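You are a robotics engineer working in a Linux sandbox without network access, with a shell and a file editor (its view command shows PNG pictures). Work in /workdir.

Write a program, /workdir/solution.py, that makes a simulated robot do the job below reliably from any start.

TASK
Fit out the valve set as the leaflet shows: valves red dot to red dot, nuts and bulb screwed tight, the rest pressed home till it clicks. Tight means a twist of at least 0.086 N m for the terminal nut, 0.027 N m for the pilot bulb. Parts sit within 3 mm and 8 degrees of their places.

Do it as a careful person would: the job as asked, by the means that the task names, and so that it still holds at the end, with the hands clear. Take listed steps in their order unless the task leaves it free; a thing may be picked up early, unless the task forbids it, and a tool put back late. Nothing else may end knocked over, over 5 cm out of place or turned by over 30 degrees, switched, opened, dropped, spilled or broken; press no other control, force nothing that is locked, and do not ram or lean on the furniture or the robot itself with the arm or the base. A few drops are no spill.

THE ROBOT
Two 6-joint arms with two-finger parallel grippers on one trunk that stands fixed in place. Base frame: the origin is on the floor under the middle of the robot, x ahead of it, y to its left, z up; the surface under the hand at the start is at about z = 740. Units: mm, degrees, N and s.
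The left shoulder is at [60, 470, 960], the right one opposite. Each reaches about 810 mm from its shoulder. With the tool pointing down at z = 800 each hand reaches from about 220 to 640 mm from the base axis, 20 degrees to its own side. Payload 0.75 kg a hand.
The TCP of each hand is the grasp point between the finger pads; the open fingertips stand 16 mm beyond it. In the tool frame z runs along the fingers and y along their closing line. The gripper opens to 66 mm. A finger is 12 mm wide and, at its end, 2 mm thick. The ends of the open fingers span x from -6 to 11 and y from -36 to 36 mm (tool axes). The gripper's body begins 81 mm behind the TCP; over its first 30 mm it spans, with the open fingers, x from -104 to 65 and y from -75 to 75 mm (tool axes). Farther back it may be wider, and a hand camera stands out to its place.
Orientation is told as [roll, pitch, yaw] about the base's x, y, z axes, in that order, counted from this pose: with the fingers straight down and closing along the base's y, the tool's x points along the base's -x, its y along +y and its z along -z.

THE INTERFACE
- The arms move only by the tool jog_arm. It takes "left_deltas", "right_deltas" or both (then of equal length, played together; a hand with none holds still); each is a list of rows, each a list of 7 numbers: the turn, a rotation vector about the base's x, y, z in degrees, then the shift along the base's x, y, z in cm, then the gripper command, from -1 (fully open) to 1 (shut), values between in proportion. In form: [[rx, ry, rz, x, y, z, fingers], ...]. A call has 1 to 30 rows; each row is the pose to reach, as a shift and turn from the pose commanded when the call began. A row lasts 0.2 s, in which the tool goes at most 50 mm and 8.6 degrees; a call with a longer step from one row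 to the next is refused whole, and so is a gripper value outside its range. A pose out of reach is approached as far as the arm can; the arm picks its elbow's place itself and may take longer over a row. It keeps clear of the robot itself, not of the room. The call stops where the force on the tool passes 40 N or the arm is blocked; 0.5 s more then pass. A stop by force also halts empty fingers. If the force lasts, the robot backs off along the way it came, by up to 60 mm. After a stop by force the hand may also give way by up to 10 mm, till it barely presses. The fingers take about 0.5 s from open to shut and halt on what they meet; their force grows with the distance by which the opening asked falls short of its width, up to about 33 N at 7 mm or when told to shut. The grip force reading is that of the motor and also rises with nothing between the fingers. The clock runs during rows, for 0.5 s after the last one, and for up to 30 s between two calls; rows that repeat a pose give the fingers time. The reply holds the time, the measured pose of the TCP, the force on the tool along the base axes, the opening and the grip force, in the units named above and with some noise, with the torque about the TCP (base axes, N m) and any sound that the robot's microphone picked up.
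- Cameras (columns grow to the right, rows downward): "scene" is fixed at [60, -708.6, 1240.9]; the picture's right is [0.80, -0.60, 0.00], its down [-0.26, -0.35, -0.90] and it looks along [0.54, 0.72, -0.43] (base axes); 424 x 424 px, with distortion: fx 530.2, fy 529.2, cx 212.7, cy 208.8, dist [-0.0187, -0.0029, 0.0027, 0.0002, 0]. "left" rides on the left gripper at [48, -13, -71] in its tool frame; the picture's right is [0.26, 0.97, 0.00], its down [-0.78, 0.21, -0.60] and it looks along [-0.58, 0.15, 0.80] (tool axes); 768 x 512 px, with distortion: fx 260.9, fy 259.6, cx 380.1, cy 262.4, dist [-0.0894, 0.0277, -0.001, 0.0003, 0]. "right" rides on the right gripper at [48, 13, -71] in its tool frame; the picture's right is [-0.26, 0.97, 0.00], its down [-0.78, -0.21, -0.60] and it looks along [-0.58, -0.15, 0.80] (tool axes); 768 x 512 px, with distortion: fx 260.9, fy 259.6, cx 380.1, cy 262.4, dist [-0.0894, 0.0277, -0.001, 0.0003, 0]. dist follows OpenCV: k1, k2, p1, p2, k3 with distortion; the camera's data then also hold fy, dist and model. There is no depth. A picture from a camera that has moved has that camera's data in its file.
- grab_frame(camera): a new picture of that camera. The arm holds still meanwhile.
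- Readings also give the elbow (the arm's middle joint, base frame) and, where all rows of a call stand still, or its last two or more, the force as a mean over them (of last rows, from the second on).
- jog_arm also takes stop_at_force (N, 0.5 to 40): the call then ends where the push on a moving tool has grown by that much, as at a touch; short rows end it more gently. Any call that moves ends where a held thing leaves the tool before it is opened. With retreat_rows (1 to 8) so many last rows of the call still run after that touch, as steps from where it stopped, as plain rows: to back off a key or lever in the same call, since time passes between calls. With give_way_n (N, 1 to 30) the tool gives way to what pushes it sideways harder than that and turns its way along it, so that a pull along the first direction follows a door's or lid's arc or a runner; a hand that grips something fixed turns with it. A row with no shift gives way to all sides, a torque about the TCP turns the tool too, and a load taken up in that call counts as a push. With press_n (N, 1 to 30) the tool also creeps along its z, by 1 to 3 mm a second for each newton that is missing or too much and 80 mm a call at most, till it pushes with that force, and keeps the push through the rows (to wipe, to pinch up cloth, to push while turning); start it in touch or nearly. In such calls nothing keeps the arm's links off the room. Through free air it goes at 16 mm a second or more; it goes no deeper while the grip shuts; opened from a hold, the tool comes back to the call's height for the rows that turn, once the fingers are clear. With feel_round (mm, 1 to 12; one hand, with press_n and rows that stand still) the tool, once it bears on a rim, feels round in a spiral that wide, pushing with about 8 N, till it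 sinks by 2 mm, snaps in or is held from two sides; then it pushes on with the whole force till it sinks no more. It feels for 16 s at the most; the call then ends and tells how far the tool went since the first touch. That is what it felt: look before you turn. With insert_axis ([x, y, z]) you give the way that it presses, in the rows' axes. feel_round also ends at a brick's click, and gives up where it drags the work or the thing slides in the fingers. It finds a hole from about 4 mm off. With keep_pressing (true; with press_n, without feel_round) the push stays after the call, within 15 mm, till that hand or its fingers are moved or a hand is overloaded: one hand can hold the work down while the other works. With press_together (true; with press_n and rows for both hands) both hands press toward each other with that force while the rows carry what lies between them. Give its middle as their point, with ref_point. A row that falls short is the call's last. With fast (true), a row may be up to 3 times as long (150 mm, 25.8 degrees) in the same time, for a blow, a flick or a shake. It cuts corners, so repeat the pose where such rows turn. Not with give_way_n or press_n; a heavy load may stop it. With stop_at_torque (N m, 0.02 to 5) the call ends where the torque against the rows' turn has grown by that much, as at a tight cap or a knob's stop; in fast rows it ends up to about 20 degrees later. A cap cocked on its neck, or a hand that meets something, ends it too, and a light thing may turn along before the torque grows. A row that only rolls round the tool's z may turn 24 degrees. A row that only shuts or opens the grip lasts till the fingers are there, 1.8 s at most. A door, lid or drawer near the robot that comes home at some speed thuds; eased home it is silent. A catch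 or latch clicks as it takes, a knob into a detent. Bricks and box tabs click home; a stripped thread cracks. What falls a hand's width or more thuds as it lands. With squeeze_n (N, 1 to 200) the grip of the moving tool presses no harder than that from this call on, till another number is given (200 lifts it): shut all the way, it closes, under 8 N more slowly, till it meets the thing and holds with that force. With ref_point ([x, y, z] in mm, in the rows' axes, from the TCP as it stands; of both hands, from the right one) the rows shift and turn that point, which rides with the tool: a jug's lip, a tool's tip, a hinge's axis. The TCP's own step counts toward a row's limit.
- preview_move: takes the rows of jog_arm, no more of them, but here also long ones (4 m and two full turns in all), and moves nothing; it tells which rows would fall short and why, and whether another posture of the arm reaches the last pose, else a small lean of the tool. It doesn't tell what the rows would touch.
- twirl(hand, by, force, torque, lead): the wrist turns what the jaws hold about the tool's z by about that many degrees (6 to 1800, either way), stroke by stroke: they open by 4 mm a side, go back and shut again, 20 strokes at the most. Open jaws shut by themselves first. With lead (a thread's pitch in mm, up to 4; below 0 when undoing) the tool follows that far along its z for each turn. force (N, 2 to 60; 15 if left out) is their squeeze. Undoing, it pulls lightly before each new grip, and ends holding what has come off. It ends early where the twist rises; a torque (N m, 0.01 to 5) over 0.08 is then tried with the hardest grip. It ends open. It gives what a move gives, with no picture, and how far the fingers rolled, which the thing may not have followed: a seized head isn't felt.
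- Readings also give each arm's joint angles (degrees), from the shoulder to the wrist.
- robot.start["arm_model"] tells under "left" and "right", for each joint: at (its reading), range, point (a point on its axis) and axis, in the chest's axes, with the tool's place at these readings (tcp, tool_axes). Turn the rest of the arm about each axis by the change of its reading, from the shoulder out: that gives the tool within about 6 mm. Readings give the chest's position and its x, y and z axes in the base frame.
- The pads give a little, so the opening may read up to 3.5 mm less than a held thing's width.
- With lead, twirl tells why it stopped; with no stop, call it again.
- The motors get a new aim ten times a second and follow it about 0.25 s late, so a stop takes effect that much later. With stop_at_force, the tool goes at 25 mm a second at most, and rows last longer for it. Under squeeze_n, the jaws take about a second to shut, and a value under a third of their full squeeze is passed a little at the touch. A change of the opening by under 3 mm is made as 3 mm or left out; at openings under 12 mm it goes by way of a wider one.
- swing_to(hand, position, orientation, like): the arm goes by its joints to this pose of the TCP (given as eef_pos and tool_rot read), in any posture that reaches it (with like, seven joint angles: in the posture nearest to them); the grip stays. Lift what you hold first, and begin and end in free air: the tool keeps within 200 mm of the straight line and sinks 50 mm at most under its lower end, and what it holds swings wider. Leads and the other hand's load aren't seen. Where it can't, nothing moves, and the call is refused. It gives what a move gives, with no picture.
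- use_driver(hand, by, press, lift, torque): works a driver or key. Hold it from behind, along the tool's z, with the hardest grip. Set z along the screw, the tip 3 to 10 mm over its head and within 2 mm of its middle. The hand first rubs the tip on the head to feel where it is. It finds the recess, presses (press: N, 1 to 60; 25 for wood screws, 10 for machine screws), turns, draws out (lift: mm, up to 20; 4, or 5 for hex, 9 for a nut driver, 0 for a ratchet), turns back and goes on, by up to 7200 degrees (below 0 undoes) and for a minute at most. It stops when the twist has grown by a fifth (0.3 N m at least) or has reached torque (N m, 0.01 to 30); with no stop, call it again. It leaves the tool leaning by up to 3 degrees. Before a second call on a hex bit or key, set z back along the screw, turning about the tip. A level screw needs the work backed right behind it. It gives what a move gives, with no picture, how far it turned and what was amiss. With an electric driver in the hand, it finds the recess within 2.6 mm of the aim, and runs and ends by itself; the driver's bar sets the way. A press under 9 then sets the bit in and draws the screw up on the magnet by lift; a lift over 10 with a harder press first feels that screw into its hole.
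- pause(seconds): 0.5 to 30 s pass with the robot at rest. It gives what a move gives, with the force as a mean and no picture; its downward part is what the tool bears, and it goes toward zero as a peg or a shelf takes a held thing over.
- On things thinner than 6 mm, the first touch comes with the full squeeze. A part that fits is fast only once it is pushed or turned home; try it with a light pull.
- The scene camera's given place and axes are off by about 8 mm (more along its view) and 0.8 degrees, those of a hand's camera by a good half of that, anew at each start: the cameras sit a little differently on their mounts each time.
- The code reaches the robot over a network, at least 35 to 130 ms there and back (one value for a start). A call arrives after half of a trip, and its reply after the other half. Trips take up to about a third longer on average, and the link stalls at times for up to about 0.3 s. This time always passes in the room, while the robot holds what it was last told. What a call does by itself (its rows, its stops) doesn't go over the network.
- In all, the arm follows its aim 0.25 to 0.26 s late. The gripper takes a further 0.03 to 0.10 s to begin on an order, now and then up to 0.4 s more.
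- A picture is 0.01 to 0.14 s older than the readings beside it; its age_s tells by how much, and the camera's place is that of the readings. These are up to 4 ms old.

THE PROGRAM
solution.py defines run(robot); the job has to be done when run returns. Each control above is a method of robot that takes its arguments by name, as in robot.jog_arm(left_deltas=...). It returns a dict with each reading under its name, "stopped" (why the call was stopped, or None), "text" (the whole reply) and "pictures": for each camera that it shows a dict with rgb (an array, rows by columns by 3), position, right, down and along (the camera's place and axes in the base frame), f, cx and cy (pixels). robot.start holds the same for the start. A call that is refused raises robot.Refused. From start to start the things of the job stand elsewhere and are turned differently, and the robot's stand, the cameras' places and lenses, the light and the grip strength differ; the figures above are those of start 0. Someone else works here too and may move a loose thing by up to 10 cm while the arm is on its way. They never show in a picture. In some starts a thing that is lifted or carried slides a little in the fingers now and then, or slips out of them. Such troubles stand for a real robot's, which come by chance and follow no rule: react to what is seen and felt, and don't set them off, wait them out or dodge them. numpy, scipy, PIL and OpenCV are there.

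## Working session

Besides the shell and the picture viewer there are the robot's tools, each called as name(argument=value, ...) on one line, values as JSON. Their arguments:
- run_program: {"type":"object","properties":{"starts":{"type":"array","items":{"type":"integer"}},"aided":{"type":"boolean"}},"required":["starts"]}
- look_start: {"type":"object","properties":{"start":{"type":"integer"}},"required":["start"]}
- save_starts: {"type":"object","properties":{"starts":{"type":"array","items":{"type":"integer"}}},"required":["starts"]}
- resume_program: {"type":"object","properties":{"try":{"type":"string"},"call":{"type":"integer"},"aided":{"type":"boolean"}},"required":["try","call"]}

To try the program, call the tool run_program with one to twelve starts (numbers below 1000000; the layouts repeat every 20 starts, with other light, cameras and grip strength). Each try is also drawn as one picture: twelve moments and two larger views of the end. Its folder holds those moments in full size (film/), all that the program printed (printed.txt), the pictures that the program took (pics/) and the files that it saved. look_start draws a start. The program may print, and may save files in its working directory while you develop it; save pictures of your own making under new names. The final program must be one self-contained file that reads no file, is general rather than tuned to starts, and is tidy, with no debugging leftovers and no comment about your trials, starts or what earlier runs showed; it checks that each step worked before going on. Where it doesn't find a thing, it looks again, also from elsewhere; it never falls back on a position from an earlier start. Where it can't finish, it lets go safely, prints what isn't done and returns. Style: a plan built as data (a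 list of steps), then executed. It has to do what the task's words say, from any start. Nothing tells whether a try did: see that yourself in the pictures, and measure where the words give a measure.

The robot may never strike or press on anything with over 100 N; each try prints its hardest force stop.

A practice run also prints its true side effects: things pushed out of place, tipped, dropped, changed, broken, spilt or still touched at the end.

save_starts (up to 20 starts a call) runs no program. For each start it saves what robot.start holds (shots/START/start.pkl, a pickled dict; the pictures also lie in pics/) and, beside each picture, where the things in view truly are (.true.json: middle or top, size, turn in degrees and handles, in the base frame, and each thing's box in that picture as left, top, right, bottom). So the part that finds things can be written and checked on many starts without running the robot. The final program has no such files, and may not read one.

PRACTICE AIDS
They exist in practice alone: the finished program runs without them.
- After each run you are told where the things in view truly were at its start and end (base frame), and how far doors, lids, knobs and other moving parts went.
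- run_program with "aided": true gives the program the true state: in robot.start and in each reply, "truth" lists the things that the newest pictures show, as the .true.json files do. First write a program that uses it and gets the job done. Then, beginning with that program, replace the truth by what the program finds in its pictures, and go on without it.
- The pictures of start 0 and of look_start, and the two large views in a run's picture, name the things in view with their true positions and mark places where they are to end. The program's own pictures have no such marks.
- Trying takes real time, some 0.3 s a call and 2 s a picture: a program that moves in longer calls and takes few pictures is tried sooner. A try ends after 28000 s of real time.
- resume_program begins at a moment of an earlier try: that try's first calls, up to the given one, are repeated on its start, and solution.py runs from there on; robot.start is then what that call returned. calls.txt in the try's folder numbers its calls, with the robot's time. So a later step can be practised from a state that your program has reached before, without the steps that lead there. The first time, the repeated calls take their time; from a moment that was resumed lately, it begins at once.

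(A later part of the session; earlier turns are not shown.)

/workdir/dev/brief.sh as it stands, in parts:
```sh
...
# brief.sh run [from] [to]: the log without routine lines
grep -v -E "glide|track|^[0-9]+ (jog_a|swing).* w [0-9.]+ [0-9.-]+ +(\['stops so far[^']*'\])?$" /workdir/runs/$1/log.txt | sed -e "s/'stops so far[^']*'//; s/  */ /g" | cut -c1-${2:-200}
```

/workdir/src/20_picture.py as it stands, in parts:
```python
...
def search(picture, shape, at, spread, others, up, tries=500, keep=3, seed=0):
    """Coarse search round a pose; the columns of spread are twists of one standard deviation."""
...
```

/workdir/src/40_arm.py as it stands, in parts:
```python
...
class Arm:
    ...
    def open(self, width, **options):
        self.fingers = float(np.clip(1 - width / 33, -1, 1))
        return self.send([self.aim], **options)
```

```bash
cd /workdir; sed -n 1578,1750p runs/017_start308/log.txt | grep -v -E "glide|\] track" | sed -e "s/'stops so far[^']*'//; s/  */ /g" | cut -c1-210; tail -30 runs/017_start308/printed.txt | cut -c1-250
```

```text
 [824] ===== third valve
 [824] STATE [-293.91 -147.07 -44.24] tilt [0. 0.] yaw 3.08
 [824] via table left 0.06
825 jog_a l1 t1275.8 [552.7, 123.3, 899.2] F [1.7, -0.2, 0.5] T [0.09, 0.04, 0.01] w 51.1 0.1 
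826 swing l t1277.5 [475.9, 265.6, 895.9] F [5.5, -3.4, -2.1] T [0.04, 0.01, 0.07] w 51.1 0.0 
827 jog_a l5 t1279.1 [475.3, 264.7, 860.2] F [0.3, -0.8, 1.8] T [0.05, 0.07, 0.06] w 51.1 0.2 
 [828] part third valve sup 0.68 n 87 score 22.84 [ 0.45 -0.15 0.47 0.01 -0.08 0.14]
 [828] dot 0.59 0.59 0 0.08
 [828] part third valve sup 0.69 n 85 score 23.77 [ 0.02 -0.06 0.24 0.01 -0.04 -0.06]
829 jog_a l4 t1280.9 [475.5, 264.2, 835.6] F [-0.3, 0.9, 0.9] T [-0.03, 0.02, -0.03] w 51.1 0.1 
 [830] part third valve sup 0.62 n 115 score 20.51 [-0.23 0.21 -0.07 0.06 0.01 0.44]
 [830] dot 0.57 0.57 0 0.09
 [830] part third valve sup 0.61 n 116 score 20.30 [-0. 0.01 -0.02 0.01 0.01 0.03]
831 jog_a l4 t1282.9 [475.3, 264.9, 820.8] F [-0.2, 0.1, 1.6] T [0.02, 0.05, -0.08] w 51.1 0.0 
832 jog_a l1 t1284.5 [475.3, 265.0, 820.5] F [-0.5, 0.6, 3.4] T [0.0, -0.06, -0.03] w 38.2 33.5 {'squeeze_n': 200.0} 
 [832] closed 38.20
833 jog_a l4 t1285.9 [475.0, 264.2, 849.9] F [0.5, -0.6, -3.5] T [-0.06, -0.02, 0.01] w 38.2 33.0 
 [834] part third valve sup 0.64 n 116 score 21.02 [ 1.03 -0.43 -0.1 -0.52 -0.58 -0.44]
 [834] held 0 depth 0.14 change [-0.32 -0.27 -0.01 0.81 -0.05 0.38]
835 jog_a l4 t1287.9 [474.4, 264.6, 875.8] F [0.2, 0.5, -4.3] T [-0.01, -0.06, -0.05] w 38.2 32.5 
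836 swing l t1289.5 [366.3, 0.4, 874.2] F [-4.8, 6.8, -0.6] T [-0.07, -0.05, -0.04] w 38.2 32.7 
837 jog_a l5 t1291.1 [369.9, 2.3, 840.8] F [0.5, 0.0, 1.0] T [0.04, 0.03, 0.06] w 38.2 33.3 
 [838] part third valve sup 0.52 n 115 score 16.25 [ 0.05 0.09 -0.34 -0.05 0.06 0.05]
 [838] held 0 depth 0.50 change [-0.04 -0.02 0.02 -0.01 0.08 -0.05]
839 jog_a l4 t1293.0 [369.7, 2.8, 822.2] F [0.6, -0.2, 0.5] T [0.06, 0.08, 0.03] w 38.2 32.9 
 [840] part third valve sup 0.54 n 113 score 16.63 [ 0.02 -0. -0.44 -0.11 0.23 -0.88]
 [840] held 0 depth 0.93 change [-0.08 -0.16 0.05 -0.02 0.22 0.89]
841 jog_a l3 t1294.5 [369.5, 3.4, 816.8] F [0.7, 0.0, 0.7] T [0.09, 0.0, -0.04] w 38.2 33.1 
 [841] FOOT 6.50 [-0.89 0.47 4.9 ] probe [0. 0.] drift [0. 0. 0.]
842 jog_a l3 t1295.8 [370.3, 2.5, 813.6] F [-4.9, 6.6, 0.1] T [-0.03, -0.05, -0.05] w 38.2 33.3 
 [842] FOOT 3.00 [-0.3 -0.23 1.7 ] probe [0. 0.] drift [-0.54 0.28 0. ]
843 jog_a l3 t1297.0 [372.4, 2.2, 812.3] F [1.1, -1.5, 5.1] T [0.14, 0.04, -0.02] w 38.2 33.2 
 [843] FOOT -1.50 [ 2.21 -1.1 0.41] probe [0. 0.] drift [-0.71 0.14 0. ]
844 jog_a l2 t1298.0 [372.4, 1.9, 812.3] F [1.4, -2.1, 0.1] T [0.05, 0.02, 0.07] w 38.2 33.1 
845 jog_a l1 t1299.0 [372.2, 2.8, 812.6] F [-2.7, 4.0, -1.0] T [-0.06, 0.0, -0.01] w 51.1 0.1 
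846 jog_a l4 t1300.5 [371.7, 3.1, 847.9] F [-0.5, -0.7, -2.8] T [-0.04, -0.05, 0.03] w 51.1 0.0 
 [846] grasp right 4.80 40.00 0
847 swing l t1302.5 [329.3, 333.3, 991.3] F [3.1, -2.0, 0.4] T [-0.01, -0.01, -0.06] w 51.1 0.0 
848 jog_a r1 t1303.5 [328.4, -331.1, 991.8] F [-1.8, -1.0, -0.7] T [0.04, -0.02, -0.02] w 51.8 0.0 
849 swing r t1305.3 [363.8, 0.9, 849.7] F [-1.3, -5.0, 2.2] T [-0.06, 0.04, -0.04] w 51.8 0.1 
 [850] part third valve sup 0.58 n 154 score 25.60 [-0.52 0.51 0.01 0.27 -0.08 1.47]
 [850] dot 0.38 0.39 4 0.11
 [850] part third valve sup 0.58 n 154 score 26.03 [ 0.01 0. 0.06 0.07 -0.02 0.2 ]
851 jog_a r4 t1307.2 [365.3, 2.4, 828.0] F [-1.4, 0.8, 1.3] T [-0.03, 0.02, -0.08] w 51.8 0.0 
 [852] part third valve sup 0.56 n 166 score 24.42 [ 0.08 0.12 -0.17 -0.03 0.06 -1.03]
 [852] dot 0.39 0.39 4 0.11
 [852] part third valve sup 0.56 n 168 score 24.87 [-0.01 0. -0.02 -0. 0.03 -0.14]
853 jog_a r4 t1309.0 [365.6, 0.7, 810.3] F [-1.7, -2.3, 1.2] T [0.03, 0.01, 0.03] w 51.8 0.0 
854 jog_a r3 t1310.2 [366.7, 0.3, 810.9] F [1.0, 2.7, -1.9] T [-0.03, 0.0, -0.03] w 51.8 0.1 
855 jog_a r1 t1311.8 [367.4, -0.5, 811.3] F [0.2, -1.0, -1.2] T [0.04, -0.01, 0.06] w 38.5 33.4 {'squeeze_n': 200.0} 
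 [855] closed 38.50
856 jog_a r4 t1313.2 [367.1, -0.3, 837.6] F [1.8, 2.4, -3.2] T [-0.04, 0.03, -0.04] w 38.5 33.3 
 [857] part third valve sup 0.60 n 178 score 27.73 [-0.27 0.11 0.61 0.71 0.25 -0.23]
 [857] held 0 depth -0.83 change [-0.25 0.17 -0.07 0.25 -0.74 0.09]
858 jog_a r6 t1315.4 [366.2, -1.9, 905.4] F [-0.1, 0.2, -4.2] T [0.03, -0.02, 0.06] w 38.5 33.3 
859 swing r t1317.1 [599.7, -42.1, 905.3] F [-7.7, -6.7, -0.2] T [0.05, -0.07, -0.03] w 38.5 32.7 
860 jog_a r3 t1318.3 [596.8, -37.1, 902.7] F [-0.5, -0.7, 1.2] T [-0.08, 0.01, 0.03] w 38.5 32.6 
 [861] part third valve sup 0.56 n 179 score 23.78 [ 0.04 -0.19 -0.04 -0.44 -0.05 -0.05]
 [861] held 0 depth -0.58 change [-0.06 -0.08 -0.04 -0.1 0.41 0.14]
862 jog_a r4 t1320.0 [597.0, -37.7, 885.4] F [0.0, 0.5, 1.6] T [-0.07, 0.11, 0.0] w 38.5 32.9 
 [863] part third valve sup 0.59 n 176 score 25.66 [ 0.05 -0.19 -0.3 -0.86 -0.29 -0.67]
 [863] held 0 depth 0.20 change [-0.1 -0.06 -0. 0.28 0.89 0.63]
864 jog_a r3 t1321.6 [596.7, -38.0, 879.5] F [5.7, 5.6, -2.3] T [0.03, 0.01, 0.02] w 38.5 33.2 
 [864] FOOT 17.50 [-1.63 -0.67 15.46] probe [0. 0.] drift [0. 0. 0.]
865 jog_a r3 t1322.8 [597.1, -36.9, 876.5] F [-5.5, -3.3, 3.1] T [-0.04, 0.05, -0.06] w 38.5 33.0 
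 [865] FOOT 14.00 [-0.85 0.37 12.47] probe [0. 0.] drift [-0.98 -0.4 0. ]
866 jog_a r3 t1324.0 [598.9, -37.7, 872.7] F [-1.6, -1.6, 1.1] T [-0.11, 0.01, 0.04] w 38.2 32.8 
 [866] FOOT 10.50 [ 0.94 -0.21 8.67] probe [0. 0.] drift [-1.49 -0.18 0. ]
867 jog_a r3 t1325.2 [599.4, -37.8, 872.2] F [-1.1, -1.1, 3.6] T [-0.1, 0.14, -0.02] w 38.2 32.6 
 [867] FOOT 7.00 [1.51 0.01 8.18] probe [0. 0.] drift [-1.49 -0.18 0. ]
868 jog_a r3 t1326.5 [600.2, -37.4, 872.0] F [-1.7, -3.1, 4.6] T [-0.03, 0.13, -0.04] w 38.2 32.3 
 [868] FOOT 3.50 [2.75 0.74 8. ] probe [0. 0.] drift [-1.49 -0.18 0. ]
 [868] push 10 7.99 [-1.7 -3.1 4.6]
869 jog_a r3 t1327.7 [599.2, -37.8, 870.4] F [-4.1, -2.1, 10.7] T [0.11, -0.15, -0.02] w 38.2 32.7 
 [869] push 14 6.37 [-4.1 -2.1 10.7]
870 jog_a r3 t1328.9 [599.5, -37.4, 869.6] F [3.3, 1.9, 15.9] T [0.06, -0.1, 0.05] w 38.2 32.4 
 [870] push 18 5.58 [ 3.3 1.9 15.9]
871 jog_a r3 t1330.2 [598.4, -37.1, 868.5] F [1.3, 1.0, 18.7] T [0.0, 0.02, -0.04] w 38.2 31.9 
 [871] push 22 4.47 [ 1.3 1. 18.7]
872 jog_a r3 t1331.4 [597.0, -36.2, 867.1] F [4.9, 5.8, 23.3] T [-0.06, -0.05, -0.08] w 37.8 31.1 
 [872] push 26 3.07 [ 4.9 5.8 23.3]
873 jog_a r3 t1333.1 [595.0, -38.1, 858.4] F [-1.0, -0.8, 21.5] T [0.16, -0.29, 0.12] w 35.6 33.0 
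 [873] push 30 -5.67 [-1. -0.8 21.5]
 [873] STATE [ 1.59 -3.42 -5.66] tilt [-0.76 0.69] yaw 0.02
 [873] pressed [ 1.04 -2.91 -5.67] 
874 jog_a r2 t1334.2 [594.5, -37.9, 858.7] F [2.7, 2.5, -1.7] T [0.17, -0.22, 0.01] w 35.6 33.1 
 [875] part third valve sup 0.34 n 113 score 4.19 [ 0.73 2.36 0.55 -1.19 -2.02 -0.21]
 [875] part third valve sup 0.44 n 160 score 13.17 [-0.91 5.19 9.68 5.94 1.63 0.13]
 [875] part third valve sup 0.52 n 159 score 19.46 [-1.15 6.14 9.22 7.27 2.02 -0.56]
 [875] held 1 depth -1.23 change [-5.49 -0.44 -7.05 1.88 -7.29 -0.81]
 [875] STATE [-0.4 3.41 2.9 ] tilt [ 1.24 -6.68] yaw -0.40
876 jog_a r2 t1335.7 [594.5, -38.0, 858.6] F [6.7, 6.3, 0.3] T [-0.14, 0.11, -0.11] w 35.6 32.7 
877 jog_a r1 t1336.7 [594.1, -38.1, 857.8] F [5.3, 5.6, -0.7] T [-0.1, 0.02, -0.01] w 51.5 0.0 
878 jog_a r4 t1338.2 [593.2, -38.3, 886.3] F [0.7, 0.6, -3.1] T [0.05, -0.01, -0.02] w 51.5 0.1 
879 jog_a r4 t1339.7 [592.9, -38.6, 919.6] F [1.0, 0.5, -2.7] T [0.02, -0.07, -0.04] w 51.5 0.0 
880 swing r t1340.9 [599.1, -41.2, 916.8] F [8.9, 6.4, -0.4] T [-0.04, 0.07, -0.04] w 51.5 0.1 
881 jog_a r1 t1341.9 [598.6, -40.7, 915.4] F [8.6, 7.1, -1.2] T [-0.09, 0.06, -0.03] w 15.5 0.1 
883 jog_a r3 t1343.4 [595.8, -39.6, 906.5] F [8.9, 6.8, -1.5] T [-0.03, 0.08, -0.03] w 15.5 0.0 
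884 jog_a r3 t1344.6 [596.0, -38.7, 907.7] F [-6.9, -5.4, -0.2] T [0.06, -0.05, -0.01] w 15.5 0.1 
885 jog_a r3 t1345.8 [596.1, -39.5, 900.4] F [-3.0, -1.9, 1.8] T [-0.06, 0.08, 0.01] w 15.5 0.1 
886 jog_a r3 t1347.0 [596.6, -39.1, 897.8] F [7.1, 6.4, 0.5] T [0.03, 0.0, -0.03] w 15.5 0.6 
887 jog_a r3 t1348.2 [597.1, -38.7, 898.3] F [2.8, 2.5, 1.5] T [-0.05, 0.06, -0.01] w 15.5 0.1 
888 jog_a r3 t1349.4 [597.0, -38.8, 897.6] F [-1.5, -0.4, 3.1] T [-0.03, 0.06, 0.0] w 15.8 0.2 
 [888] push 10 2.78 [-1.5 -0.4 3.1]
889 jog_a r3 t1350.7 [596.1, -38.1, 896.7] F [2.2, 1.9, 11.2] T [0.08, 0.02, -0.01] w 15.8 1.0 
 [889] push 14 1.87 [ 2.2 1.9 11.2]
890 jog_a r3 t1351.9 [596.2, -38.0, 896.4] F [1.4, 1.3, 15.5] T [0.13, -0.09, 0.03] w 16.2 2.4 
 [890] push 18 1.58 [ 1.4 1.3 15.5]
891 jog_a r3 t1353.1 [596.2, -37.9, 896.3] F [5.1, 3.9, 19.7] T [-0.02, 0.03, 0.02] w 16.2 2.7 
 [891] push 22 1.48 [ 5.1 3.9 19.7]
892 jog_a r3 t1354.3 [595.8, -38.4, 896.2] F [-4.6, -2.8, 21.7] T [0.28, -0.2, 0.03] w 16.6 2.4 
 [892] push 26 1.36 [-4.6 -2.8 21.7]
893 jog_a r3 t1355.5 [595.9, -38.4, 896.3] F [6.4, 5.1, 27.3] T [0.05, 0.1, 0.02] w 16.6 3.6 
 [893] push 30 1.46 [ 6.4 5.1 27.3]
894 jog_a r3 t1356.9 [595.6, -38.5, 896.3] F [-4.1, -3.5, 27.2] T [0.31, -0.32, -0.01] w 16.9 4.7 
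 [894] push 34 1.45 [-4.1 -3.5 27.2]
895 jog_a r3 t1358.2 [595.7, -38.9, 896.1] F [-3.9, -2.9, 31.2] T [0.35, -0.35, 0.01] w 16.9 5.3 
 [895] push 38 1.24 [-3.9 -2.9 31.2]
896 jog_a r3 t1359.4 [595.9, -39.0, 895.8] F [-3.1, -3.0, 34.1] T [0.39, -0.37, 0.02] w 16.9 4.3 
 [896] push 42 0.95 [-3.1 -3. 34.1]
897 jog_a r3 t1360.6 [595.9, -39.1, 895.8] F [-7.3, -5.0, 35.2] T [0.35, -0.5, 0.0] w 16.9 4.1 
 [897] push 46 0.94 [-7.3 -5. 35.2]
898 jog_a r3 t1361.8 [595.6, -38.5, 896.7] F [0.6, 0.3, 2.3] T [-0.04, 0.04, -0.03] w 15.8 0.6 stopped in row 3 (right hand): the force on the tool passed its limit at 41 N (the readings are from after the stop
899 jog_a r2 t1362.8 [595.7, -38.5, 896.9] F [-1.1, -0.1, 0.8] T [0.04, -0.05, -0.01] w 15.8 0.7 []
900 jog_a r4 t1364.2 [595.3, -39.0, 921.0] F [2.1, 1.6, -3.6] T [0.06, -0.06, 0.05] w 15.5 0.1 []
 [900] TROUBLE the third valve does not click home
901 jog_a r2 t1365.2 [594.8, -39.0, 920.9] F [-4.6, -3.2, 0.3] T [0.05, -0.05, -0.04] w 15.5 0.0 []
902 jog_a r4 t1366.7 [595.4, -38.6, 949.1] F [1.3, 0.1, -3.6] T [0.03, -0.07, 0.02] w 15.5 0.0 []
third valve: the third valve does not click home
   at call 900
third valve: the third valve does not click home
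   at call 927
third valve: the fingers did not close on the third valve
   at call 940
third valve: the third valve does not click home
   at call 966
third valve: the third valve does not stand as it did
   at call 974
third valve: the third valve is out of reach
   at call 978
third valve: the third valve is out of reach
   at call 982
Stopped: the third valve is out of reach.
Not done: third valve, second valve, blue valve, first valve.
cpu 108 calls 985
```

```bash
cd /workdir; python dev/ov.py 017_start308 863r 875r 882r 863 875 882 crop=234,130,300,300 s=1.7 cols=3; ls runs/017_start308/film; sed -n 1750,1960p runs/017_start308/log.txt | grep -v -E "glide|\] track|\] match|\] dot" | sed -e "s/'stops so far[^']*'//; s/  */ /g" | cut -c1-170 | grep -v -E "^[0-9]+ (swing|jog_a).* w (51|15)\.[0-9] 0\.[0-9]" | head -120
```

```text
00_0s.png
01_45s.png
02_90s.png
03_152s.png
04_239s.png
05_367s.png
06_504s.png
07_660s.png
08_813s.png
09_1003s.png
10_1234s.png
11_1513s.png
 [904] best
 [904] best
 [906] best
 [906] best
 [908] best sup 0.64 n 27
 [908] FOUND third valve case [605.15 -38.22 792.96] tilt 2.42 moved 3.34
 [908] STATE [-0.79 3.31 0.26] tilt [ 0.97 -2.22] yaw -8.63
916 jog_a r3 t1388.8 [597.6, -39.0, 896.9] F [-5.5, -4.0, 3.8] T [0.12, -0.04, 0.02] w 15.8 1.2 []
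 [916] push 10 2.13 [-5.5 -4. 3.8]
917 jog_a r3 t1390.1 [596.9, -38.4, 896.3] F [3.1, 1.9, 12.4] T [0.01, 0.0, 0.01] w 15.8 1.6 []
 [917] push 14 1.51 [ 3.1 1.9 12.4]
918 jog_a r3 t1391.3 [596.9, -38.4, 896.2] F [3.4, 3.1, 15.1] T [0.04, 0.02, -0.01] w 16.2 1.8 []
 [918] push 18 1.40 [ 3.4 3.1 15.1]
919 jog_a r3 t1392.5 [597.0, -38.5, 896.1] F [2.4, 1.6, 18.4] T [0.04, 0.03, -0.02] w 16.2 2.4 []
 [919] push 22 1.31 [ 2.4 1.6 18.4]
920 jog_a r3 t1393.8 [597.0, -38.6, 896.0] F [7.1, 6.0, 23.6] T [0.0, 0.03, -0.05] w 16.6 2.7 []
 [920] push 26 1.21 [ 7.1 6. 23.6]
921 jog_a r3 t1395.0 [596.8, -38.6, 895.8] F [-2.1, -1.2, 25.3] T [0.24, -0.31, -0.03] w 16.6 3.8 []
 [921] push 30 1.00 [-2.1 -1.2 25.3]
922 jog_a r3 t1396.2 [596.8, -38.7, 895.8] F [-2.2, -1.3, 27.3] T [0.34, -0.33, -0.03] w 16.6 3.2 []
 [922] push 34 1.00 [-2.2 -1.3 27.3]
923 jog_a r3 t1397.4 [596.7, -38.9, 895.7] F [-1.2, -0.6, 32.0] T [0.3, -0.34, 0.03] w 16.9 3.7 []
 [923] push 38 0.90 [-1.2 -0.6 32. ]
924 jog_a r3 t1398.6 [596.8, -39.0, 895.6] F [1.7, -0.5, 35.3] T [0.26, -0.24, 0.0] w 16.9 4.3 []
 [924] push 42 0.80 [ 1.7 -0.5 35.3]
 [927] TROUBLE the third valve does not click home
 [931] best
 [931] best sup 0.43 n 47
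 [931] FOUND third valve None [ 719.63 -165.58 739.47] tilt 6.75 moved 179.36
 [931] STATE [118.14 126.55 -53.23] tilt [-6.71 -0.65] yaw 93.34
 [931] via table right 8.96
 [935] part third valve sup 0.21 n 116 score -0.80 [-0.71 -1.62 0.32 0.29 -0.07 0.28]
 [935] part third valve sup 0.21 n 146 score -2.19 [10.64 8.5 1.96 -0.51 0.44 -3.93]
 [935] part third valve sup 0.26 n 137 score 2.65 [ 4.88 1.14 -0.19 6.56 9.17 6.06]
 [935] part third valve sup 0.24 n 116 score 1.45 [-0.53 -0.64 0.13 -0.36 -0.23 1.24]
 [937] part third valve sup 0.20 n 165 score -2.31 [ 3.72 -1.6 -0.44 -0.05 -0.25 -0.17]
 [937] part third valve sup 0.22 n 166 score -0.84 [ 5.48 8.3 1.64 -0.91 -0.09 2.64]
 [937] part third valve sup 0.26 n 174 score 2.72 [ 2.09 1.98 -0.66 5.2 10.98 -9.43]
 [937] part third valve sup 0.23 n 165 score 1.64 [ 0.39 -0.1 -0.07 0.2 -0.14 0.3 ]
940 jog_a r1 t1424.1 [716.3, -161.3, 810.1] F [-5.0, -3.0, 1.8] T [-0.01, 0.0, 0.02] w 0.0 25.8 {'squeeze_n': 200.0} []
 [940] closed 0.00
 [940] TROUBLE the fingers did not close on the third valve
941 jog_a r2 t1425.1 [716.0, -161.2, 809.9] F [2.5, 1.6, -1.0] T [0.03, -0.11, -0.01] w 0.0 25.9 []
942 jog_a r1 t1426.1 [715.8, -161.4, 809.3] F [1.5, 0.6, -1.1] T [0.02, -0.08, 0.01] w 10.1 0.0 []
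943 jog_a r4 t1427.5 [716.3, -160.8, 849.2] F [10.4, 4.8, -2.5] T [0.05, -0.05, 0.02] w 10.1 0.1 []
944 jog_a r4 t1429.0 [715.5, -160.6, 883.5] F [0.0, 0.8, -2.8] T [0.02, -0.06, 0.02] w 10.1 0.0 []
945 swing r t1430.9 [520.3, -167.6, 913.7] F [9.3, 5.5, -0.5] T [-0.02, -0.06, 0.07] w 10.1 0.1 []
 [946] best sup 0.64 n 66
 [946] FOUND third valve case [605.21 -37.54 793.64] tilt 5.54 moved 184.52
 [946] STATE [-1.53 3.48 0.92] tilt [ 1.19 -5.4 ] yaw 1.23
947 swing r t1435.8 [595.5, -40.0, 921.4] F [-3.9, -3.0, 1.1] T [-0.03, 0.08, -0.03] w 10.1 0.0 []
955 jog_a r3 t1444.5 [596.6, -38.5, 896.8] F [-2.3, -0.7, 2.6] T [-0.05, 0.05, 0.03] w 16.2 0.5 []
 [955] push 10 2.06 [-2.3 -0.7 2.6]
956 jog_a r3 t1445.8 [596.4, -38.6, 896.3] F [-2.8, -1.5, 10.5] T [0.17, -0.08, -0.01] w 16.6 1.8 []
 [956] push 14 1.54 [-2.8 -1.5 10.5]
957 jog_a r3 t1447.0 [596.8, -38.4, 896.0] F [0.9, 0.7, 14.0] T [0.11, -0.18, -0.06] w 16.6 2.9 []
 [957] push 18 1.25 [ 0.9 0.7 14. ]
958 jog_a r3 t1448.3 [596.9, -38.5, 895.8] F [4.0, 3.2, 19.4] T [0.02, 0.04, 0.06] w 16.9 3.2 []
 [958] push 22 1.05 [ 4. 3.2 19.4]
959 jog_a r3 t1449.6 [597.0, -38.6, 895.7] F [4.6, 3.3, 23.6] T [-0.04, 0.02, 0.05] w 16.9 3.3 []
 [959] push 26 0.95 [ 4.6 3.3 23.6]
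960 jog_a r3 t1450.8 [596.8, -38.8, 895.7] F [-0.9, -0.5, 24.2] T [0.29, -0.38, 0.03] w 17.3 3.6 []
 [960] push 30 0.94 [-0.9 -0.5 24.2]
961 jog_a r3 t1452.0 [596.8, -38.9, 895.6] F [2.4, 0.2, 28.1] T [-0.01, -0.06, 0.04] w 17.3 3.6 []
 [961] push 34 0.84 [ 2.4 0.2 28.1]
962 jog_a r3 t1453.2 [596.7, -39.2, 895.6] F [-3.0, -3.4, 29.4] T [0.31, -0.45, -0.02] w 17.3 3.8 []
 [962] push 38 0.83 [-3. -3.4 29.4]
963 jog_a r3 t1454.4 [596.9, -39.5, 895.5] F [4.0, 2.7, 37.1] T [0.15, -0.06, 0.04] w 17.3 4.6 []
 [963] push 42 0.73 [ 4. 2.7 37.1]
964 jog_a r3 t1455.5 [596.9, -38.7, 896.2] F [0.9, 0.5, 2.2] T [-0.08, -0.01, -0.05] w 16.2 0.7 stopped in row 3 (right hand): the force on the tool passed its limit at 4
965 jog_a r2 t1456.5 [596.7, -38.8, 896.7] F [-4.6, -2.5, -0.4] T [0.04, -0.1, -0.02] w 16.2 0.0 []
 [966] TROUBLE the third valve does not click home
```

View /workdir/v.png

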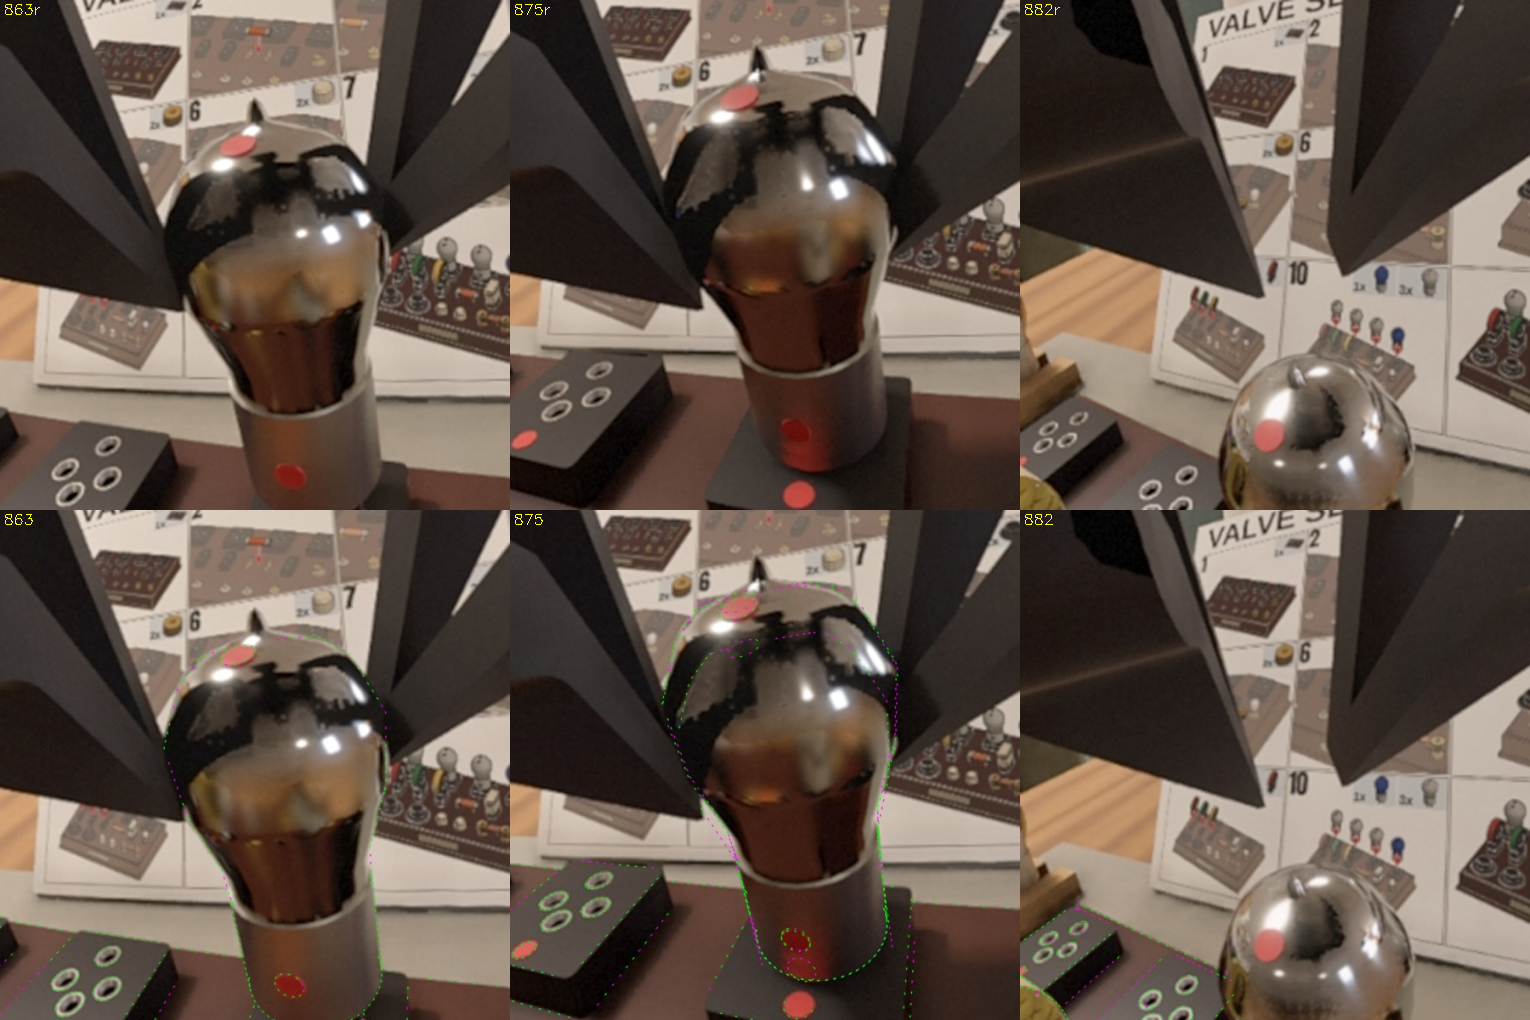

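```bash
cd /workdir; cat > dev/pushes.py <<'E'
import sys,re,glob
pat=sys.argv[1]
for r in sys.argv[2:]:
    cur=None; out=''
    for l in open(r+'/log.txt'):
        m=re.match(r'\s*\[(\d+)\] (.*)',l)
        if m:
            t=re.sub(r'\s+',' ',m[2])
            if t.startswith('====='):
                if out: print(out)
                cur=t[6:]; out=(r[-7:].replace('tart','')+' '+cur[:9]+':') if re.search(pat,cur) else ''
            elif not out: continue
            elif t.startswith('grasp'): w=t.split(); out+=' G%s%s'%(w[1][0],w[3][:-3])
            elif t.startswith('push'): w=t.split(); out+=' %s:%.1f'%(w[1],float(w[2]))
            elif t.startswith('STATE') and out[-1] not in ':' and not re.search(r'\[-?\s*\d\d\d?\.',t):
                n=[float(x) for x in re.findall(r'-?\d+\.?\d*',t)]; out+=' S(%.1f %.1f %.1f|%.1f %.1f|%.0f)'%tuple(n[:6])
            elif t.startswith('SEATED'):
                n=[float(x) for x in re.findall(r'-?\d+\.?\d*',t)]; out+=' END(%.1f %.1f %.1f|%.1f %.1f)'%tuple(n[:5])
            elif t.startswith('TROUBLE'): out+=' TROUBLE'
            elif t.startswith('missed'): out+=' m'
        elif out and 'heard' in l: out+=' <'+re.search(r'heard: ([a-z, ]+)',l)[1]+'>'
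    if out: print(out)
E
python dev/pushes.py valve runs/016* runs/017* | cut -c1-330
```

```text
200 third val: Gr44 10:8.4 14:7.0 18:6.0 22:5.6 26:4.7 30:4.5 <snap> S(2.6 -0.3 0.9|-0.6 0.3|0) END(0.1 2.2 1.0|1.8 0.6)
200 second va: Gl52 m 10:8.7 14:6.8 18:6.2 22:5.7 26:5.4 <snap> 30:1.6 S(-1.9 -0.4 1.6|0.2 0.3|0) END(0.4 2.4 0.7|0.5 -1.2)
200 blue valv: Gr32 10:7.6 14:5.6 18:4.0 <snap> 22:0.3 S(2.2 0.1 0.3|-0.5 0.2|0) END(-0.4 1.9 0.7|1.0 0.9)
200 first val: Gl32 10:6.8 14:5.3 18:4.3 <snap> 22:-0.2 S(-2.3 -1.1 -0.2|0.2 0.7|0) END(0.3 1.1 1.8|2.2 -2.0)
201 third val: Gr48 10:7.4 14:6.3 18:5.0 22:4.2 <snap> 26:0.8 S(1.6 -0.7 0.8|-0.5 0.4|-0) END(-0.2 2.2 1.1|2.5 0.9)
201 second va: Gl52 10:7.9 14:6.6 18:5.7 22:5.0 26:4.8 <snap> 30:0.1 S(-5.0 1.4 0.1|0.5 0.3|0) END(0.5 2.3 1.3|0.6 -3.1)
201 blue valv: Gr36 10:7.9 14:6.1 18:5.3 22:4.8 26:3.7 <snap> 30:-0.7 S(5.1 1.1 -0.7|-0.8 0.4|-0) END(-0.5 2.0 1.2|0.8 3.8)
201 first val: Gl40 10:8.1 14:6.9 18:6.5 22:5.5 26:5.0 <snap> 30:1.0 S(-2.0 -0.7 1.0|0.1 0.4|0) END(-0.1 1.8 0.7|1.7 -0.8)
203 third val: Gl52 m 10:6.7 14:4.9 18:4.0 <snap> 22:0.6 S(-1.4 1.2 0.6|-0.1 0.2|0) END(-0.1 1.0 0.7|0.3 -1.1)
203 second va: Gl32 10:7.8 14:7.0 18:5.8 22:5.4 <snap> 26:1.0 S(-2.0 0.2 1.0|0.1 0.5|0) END(-0.4 -0.5 -1.7|-1.7 -0.1)
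203 blue valv: Gr16 10:7.0 14:5.5 18:4.9 22:4.2 26:2.8 30:-3.4 <snap> S(3.3 -1.1 -8.5|-0.7 0.4|0) END(-0.2 2.1 0.6|2.6 2.2)
203 first val: Gl28 10:7.4 14:6.2 18:5.0 22:4.5 <snap> 26:0.5 S(-1.6 0.7 0.5|0.1 0.3|0) END(0.1 1.4 1.7|0.7 -1.3)
217 third val: Gr48 10:7.9 14:6.0 18:5.1 22:3.9 <snap> 26:0.6 S(2.4 -0.8 0.6|-0.2 0.5|-0) END(-0.1 2.2 1.1|2.3 1.2)
217 second va: Gl44 10:8.3 14:6.0 18:5.0 22:4.0 26:3.5 <snap> 30:-0.1 S(-1.7 -0.7 -0.1|0.7 0.2|-0) END(-0.0 2.0 1.1|2.3 -0.8)
217 blue valv: Gr40 10:7.0 14:4.4 18:4.0 22:2.9 <snap> 26:-0.4 S(2.3 -0.3 -0.4|-0.4 0.3|-0) END(-0.2 1.7 2.1|3.2 1.2)
217 first val: Gl32 10:7.3 14:6.2 18:4.6 22:3.6 <snap> 26:0.1 S(-2.2 0.0 0.1|0.6 0.2|0) END(-0.0 1.5 1.4|1.6 -1.2)
304 third val: Gl48 10:7.7 14:6.4 18:5.0 22:4.8 <snap> 26:1.0 S(-2.4 -0.6 1.0|0.6 0.3|0) END(0.2 1.7 1.4|2.2 -1.3)
304 second va: Gl32 10:7.5 14:6.5 18:5.8 22:5.1 26:3.6 30:2.8 S(-7.0 -0.5 -6.1|1.0 0.8|0) S(0.7 3.2 1.1|-5.3 -2.4|0) 10:2.7 14:1.6 18:1.5 22:1.5 26:1.3 30:1.3 34:1.2 38:1.2 42:1.1 TROUBLE S(0.4 3.7 0.4|-4.1 -2.4|-3) 10:2.0 14:1.3 <snap> 18:1.1 END(0.4 2.0 1.6|2.8 -4.5)
304 blue valv: Gr12 10:7.5 14:6.2 18:4.9 22:4.1 <snap> 26:-0.3 S(1.6 0.3 -0.3|-0.3 0.3|-0) END(-0.3 2.2 0.0|1.1 0.6)
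304 first val: Gl24 10:6.6 14:5.3 18:4.0 <snap> 22:0.4 S(-0.7 0.5 0.4|0.2 0.1|-0) END(-0.1 -0.0 -0.9|-0.9 -0.2)
305 third val: Gl48 10:7.6 14:6.2 18:5.2 22:4.5 <snap> 26:1.1 S(-1.5 -0.9 1.1|0.4 0.3|0) END(0.3 2.1 1.3|2.5 -1.6)
305 second va: Gl32 10:7.3 14:6.3 18:5.8 22:4.9 26:4.6 30:2.9 S(-6.5 2.7 1.8|0.6 0.3|0) S(0.7 3.1 3.1|-5.4 0.2|0) 10:5.7 14:3.6 18:3.4 22:3.4 26:3.2 30:3.0 34:2.9 38:2.7 42:2.6 TROUBLE TROUBLE TROUBLE S(0.8 5.7 0.9|-6.1 0.3|4) Gl32 10:8.2 14:7.0 18:6.8 22:5.8 26:3.7 30:-6.5 S(-6.2 -2.4 -6.5|1.1 1.0|0) S(0.6 2.2 2.3|-4.9 -2.8|0) 
305 blue valv: Gr20 10:7.8 14:7.4 18:6.5 22:5.4 26:5.2 30:4.1 <snap> S(6.8 -3.5 -11.0|-1.4 1.4|0) END(-0.3 1.9 1.3|2.7 3.8)
305 first val: Gl16 10:6.4 14:5.1 18:3.6 <snap> 22:-0.0 S(-0.8 0.5 -0.0|0.1 0.2|-0) END(0.6 0.6 0.7|0.3 -1.1)
306 third val: Gr44 10:7.3 14:5.9 18:4.8 22:4.1 <snap> 26:0.3 S(1.9 -0.6 0.3|-0.1 0.5|-0) END(-0.5 2.3 0.1|1.4 0.8)
306 second va: Gl48 10:8.5 14:7.3 18:6.2 22:5.7 26:5.0 30:4.2 <snap> S(-0.7 -0.6 1.4|0.1 0.3|0) END(-0.5 2.0 -0.7|-1.3 0.6)
306 blue valv: Gr32 10:7.5 14:5.4 18:4.0 22:3.6 <snap> 26:-0.5 S(2.2 -0.9 -0.5|-0.2 0.6|-0) END(-0.5 1.9 1.4|2.8 2.4)
306 first val: Gl28 10:7.3 14:6.7 18:6.4 22:5.8 26:4.7 30:3.7 <snap> S(-3.7 -2.3 -7.8|0.7 1.2|0) END(-0.1 -0.2 -0.2|0.0 -1.8)
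307 third val: Gr48 m m 10:7.4 14:5.2 18:3.9 <snap> 22:0.7 S(1.8 -0.2 0.7|-0.2 0.3|-0) END(-0.1 2.4 0.6|1.4 0.7)
307 second va: Gl48 10:7.4 14:6.0 18:4.6 <snap> 22:0.7 S(-1.2 -1.2 0.7|0.3 0.1|0) END(0.7 1.7 -0.6|0.5 -1.4)
307 blue valv: Gr36 10:8.1 14:6.6 18:5.8 22:5.5 26:4.2 30:2.7 S(7.7 2.1 2.1|-0.5 0.4|-1) S(-0.6 2.4 3.9|5.9 0.7|-0) 10:6.0 14:5.8 18:5.8 22:5.6 26:5.5 30:5.3 34:5.2 38:5.2 42:4.7 TROUBLE S(-0.1 2.5 2.4|6.0 1.1|-3) Gr36 10:7.8 14:6.4 18:6.0 22:4.9 26:3.6 30:1.8 <snap> S(6.9 3.0 -0.9|-0.7 0.4|-1) END(-0.3 1.8 1.2|2.5 2.8)
307 first val: Gl32 10:7.8 14:6.1 18:5.5 22:4.2 26:3.5 30:2.2 S(-7.0 0.6 -0.1|0.9 0.4|0) S(0.9 4.2 1.9|-6.1 -2.5|1) 10:5.4 14:1.7 18:1.4 22:1.2 <snap> 26:0.4 END(-0.1 -1.1 -1.8|-0.6 -3.3)
308 third val: Gr40 10:8.0 14:6.4 18:5.6 22:4.5 26:3.1 30:-5.7 S(1.6 -3.4 -5.7|-0.8 0.7|0) S(-0.4 3.4 2.9|1.2 -6.7|-0) 10:2.8 14:1.9 18:1.6 22:1.5 26:1.4 30:1.5 34:1.4 38:1.2 42:0.9 46:0.9 TROUBLE S(-0.8 3.3 0.3|1.0 -2.2|-9) 10:2.1 14:1.5 18:1.4 22:1.3 26:1.2 30:1.0 34:1.0 38:0.9 42:0.8 TROUBLE TROUBLE S(-1.5 3.5 0.9|1.2 -5.4|1)
309 third val: Gl52 m 10:7.8 14:6.6 18:5.3 22:4.9 26:4.6 30:1.9 <snap> S(-1.5 0.7 0.7|0.5 -0.2|0) END(0.2 2.2 0.8|1.4 -0.6)
309 second va: Gl28 10:8.0 14:6.6 18:5.6 22:5.3 26:4.7 <snap> 30:1.1 S(-1.7 0.4 1.1|0.5 0.1|-0) END(0.3 1.6 1.1|1.1 -1.0)
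309 blue valv: Gr20 10:8.8 14:7.3 18:6.7 22:5.9 26:4.7 30:3.1 <snap> S(-1.8 -3.7 0.1|-0.1 0.6|0) END(-0.2 2.4 0.9|2.7 0.8)
309 first val: Gl20 10:7.5 14:6.4 18:5.3 22:4.9 26:4.3 <snap> 30:-3.9 S(-3.1 -1.2 -3.9|0.8 0.6|-0) END(-0.6 -0.4 -2.2|-0.5 -0.5)
310 third val: Gr44 10:7.7 14:6.0 18:5.0 <snap> 22:1.0 S(1.5 -0.5 1.0|-0.3 0.3|0) END(-0.0 2.1 1.2|1.8 0.9)
310 second va: Gl48 m 10:7.8 14:6.7 18:5.8 22:5.3 <snap> 26:0.6 S(-3.4 2.0 0.6|0.6 0.1|0) END(0.6 1.5 0.0|-1.6 -1.1)
310 blue valv: Gr36 10:8.2 14:6.7 18:5.8 22:5.3 26:4.6 30:2.6 S(7.8 1.4 1.4|-0.6 0.4|-0) S(-0.3 3.3 2.7|5.6 -0.4|-0) 10:4.9 14:2.3 18:2.1 22:2.0 <snap> 26:0.0 END(-0.1 0.3 1.6|1.5 1.2)
310 first val: Gl24 10:7.2 14:6.0 18:4.6 22:4.1 <snap> 26:0.5 S(-1.9 0.8 0.5|0.5 -0.0|-0) END(0.2 1.9 0.7|1.1 -0.9)
312 third val: Gr44 m 10:8.0 14:6.2 18:5.4 22:5.2 26:3.8 <snap> 30:0.8 S(3.1 -0.0 0.8|-0.4 0.5|-0) END(-0.2 2.1 1.3|2.2 1.7)
312 second va: Gl48 10:7.3 14:6.2 18:5.2 22:4.5 <snap> 26:0.6 S(-1.9 -0.7 0.6|0.2 0.5|0) END(0.5 0.4 -1.5|-1.8 -1.0)
312 blue valv: Gr32 10:7.7 14:5.8 18:5.2 22:4.6 <snap> 26:1.1 S(3.4 -1.6 1.1|-0.3 0.6|-0) END(-0.6 1.9 1.0|2.1 2.1)
312 first val: Gl36 m 10:7.3 14:6.4 18:5.0 <snap> 22:0.7 S(-2.3 0.2 0.7|0.2 0.1|0) END(-0.5 1.3 1.8|1.3 -1.2)
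313 third val: Gl52 10:7.5 14:5.7 18:4.9 22:4.1 <snap> 26:0.6 S(-1.3 -1.3 0.6|0.6 0.1|0) END(-0.3 0.9 0.1|0.7 -0.6)
313 second va: Gl44 10:7.5 14:5.5 18:4.6 22:2.4 26:1.6 30:-0.5 S(-6.5 1.6 -0.9|1.2 0.0|0) S(0.4 4.0 3.3|-5.2 -1.9|-0) 10:5.2 14:3.1 18:2.6 22:2.3 26:2.1 30:2.0 34:1.7 38:1.3 42:1.2 TROUBLE S(-4.0 2.7 0.5|-1.5 -0.2|-12) Gl36 10:7.8 14:7.0 18:5.8 22:5.0 26:2.9 30:1.8 S(-7.0 5.1 1.3|1.1 -0.3|0) 10:6.4 14:6.0 18:5.7 22:5.5 26:5.4 30
313 blue valv: Gr28 10:8.1 14:6.5 18:5.1 22:4.6 26:4.2 <snap> 30:0.4 S(1.1 -0.2 0.4|-0.3 0.3|-0) END(-0.4 2.3 0.4|1.0 0.1)
313 first val: Gl16 m m m m m m m m 10:6.4 14:4.5 18:3.0 <snap> 22:-1.1 S(-0.8 0.7 -1.1|0.3 0.0|-0) END(-0.1 -0.6 -1.0|-0.4 -0.6)
315 third val: Gr48 10:8.1 14:6.1 18:5.2 22:4.5 26:4.0 <snap> 30:0.7 S(1.9 -1.1 0.7|-0.6 0.3|-0) END(-0.1 2.3 1.1|2.2 1.2)
315 second va: Gl44 10:8.1 14:6.8 18:6.0 22:5.9 26:5.1 <snap> 30:1.2 S(-2.4 -1.2 1.2|0.5 0.7|0) END(0.1 2.0 1.1|1.8 -0.8)
315 blue valv: Gr36 10:8.1 14:5.8 18:4.9 22:3.7 <snap> 26:0.5 S(1.8 -0.6 0.5|-0.4 0.4|0) END(-0.4 2.0 1.1|1.6 1.3)
315 first val: Gl32 10:7.4 14:5.7 18:4.5 22:4.0 <snap> 26:-0.1 S(-2.2 -0.1 -0.1|0.5 0.4|0) END(0.1 1.3 1.4|1.9 -1.6)
316 third val: Gl52 m m m 10:8.1 14:7.3 18:5.8 22:5.2 <snap> 26:1.7 S(-2.1 0.3 1.7|0.1 0.2|0) END(0.3 2.0 0.9|0.6 -0.4)
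316 second va: Gl48 10:8.8 14:7.2 18:7.0 22:6.4 26:5.8 30:4.4 S(2.7 -2.3 3.3|-0.2 0.3|-0) S(0.1 1.4 5.4|2.3 -5.3|1) 10:5.4 14:4.1 18:4.1 22:4.0 26:3.9 30:3.8 <snap> 34:1.3 END(-0.7 0.1 0.1|3.3 1.6)
316 blue valv: Gr16 10:7.7 14:5.5 18:4.3 <snap> 22:-0.2 S(0.8 1.1 -0.2|-0.1 0.2|-0) END(-0.2 1.8 0.1|-0.2 -0.1)
316 first val: Gl28 m m m 10:9.8 14:6.9 18:5.7 22:5.2 26:4.9 <snap> 30:0.2 S(-2.5 -0.4 0.2|0.2 0.4|0) END(-0.5 -0.2 -0.6|-0.4 -0.6)
```

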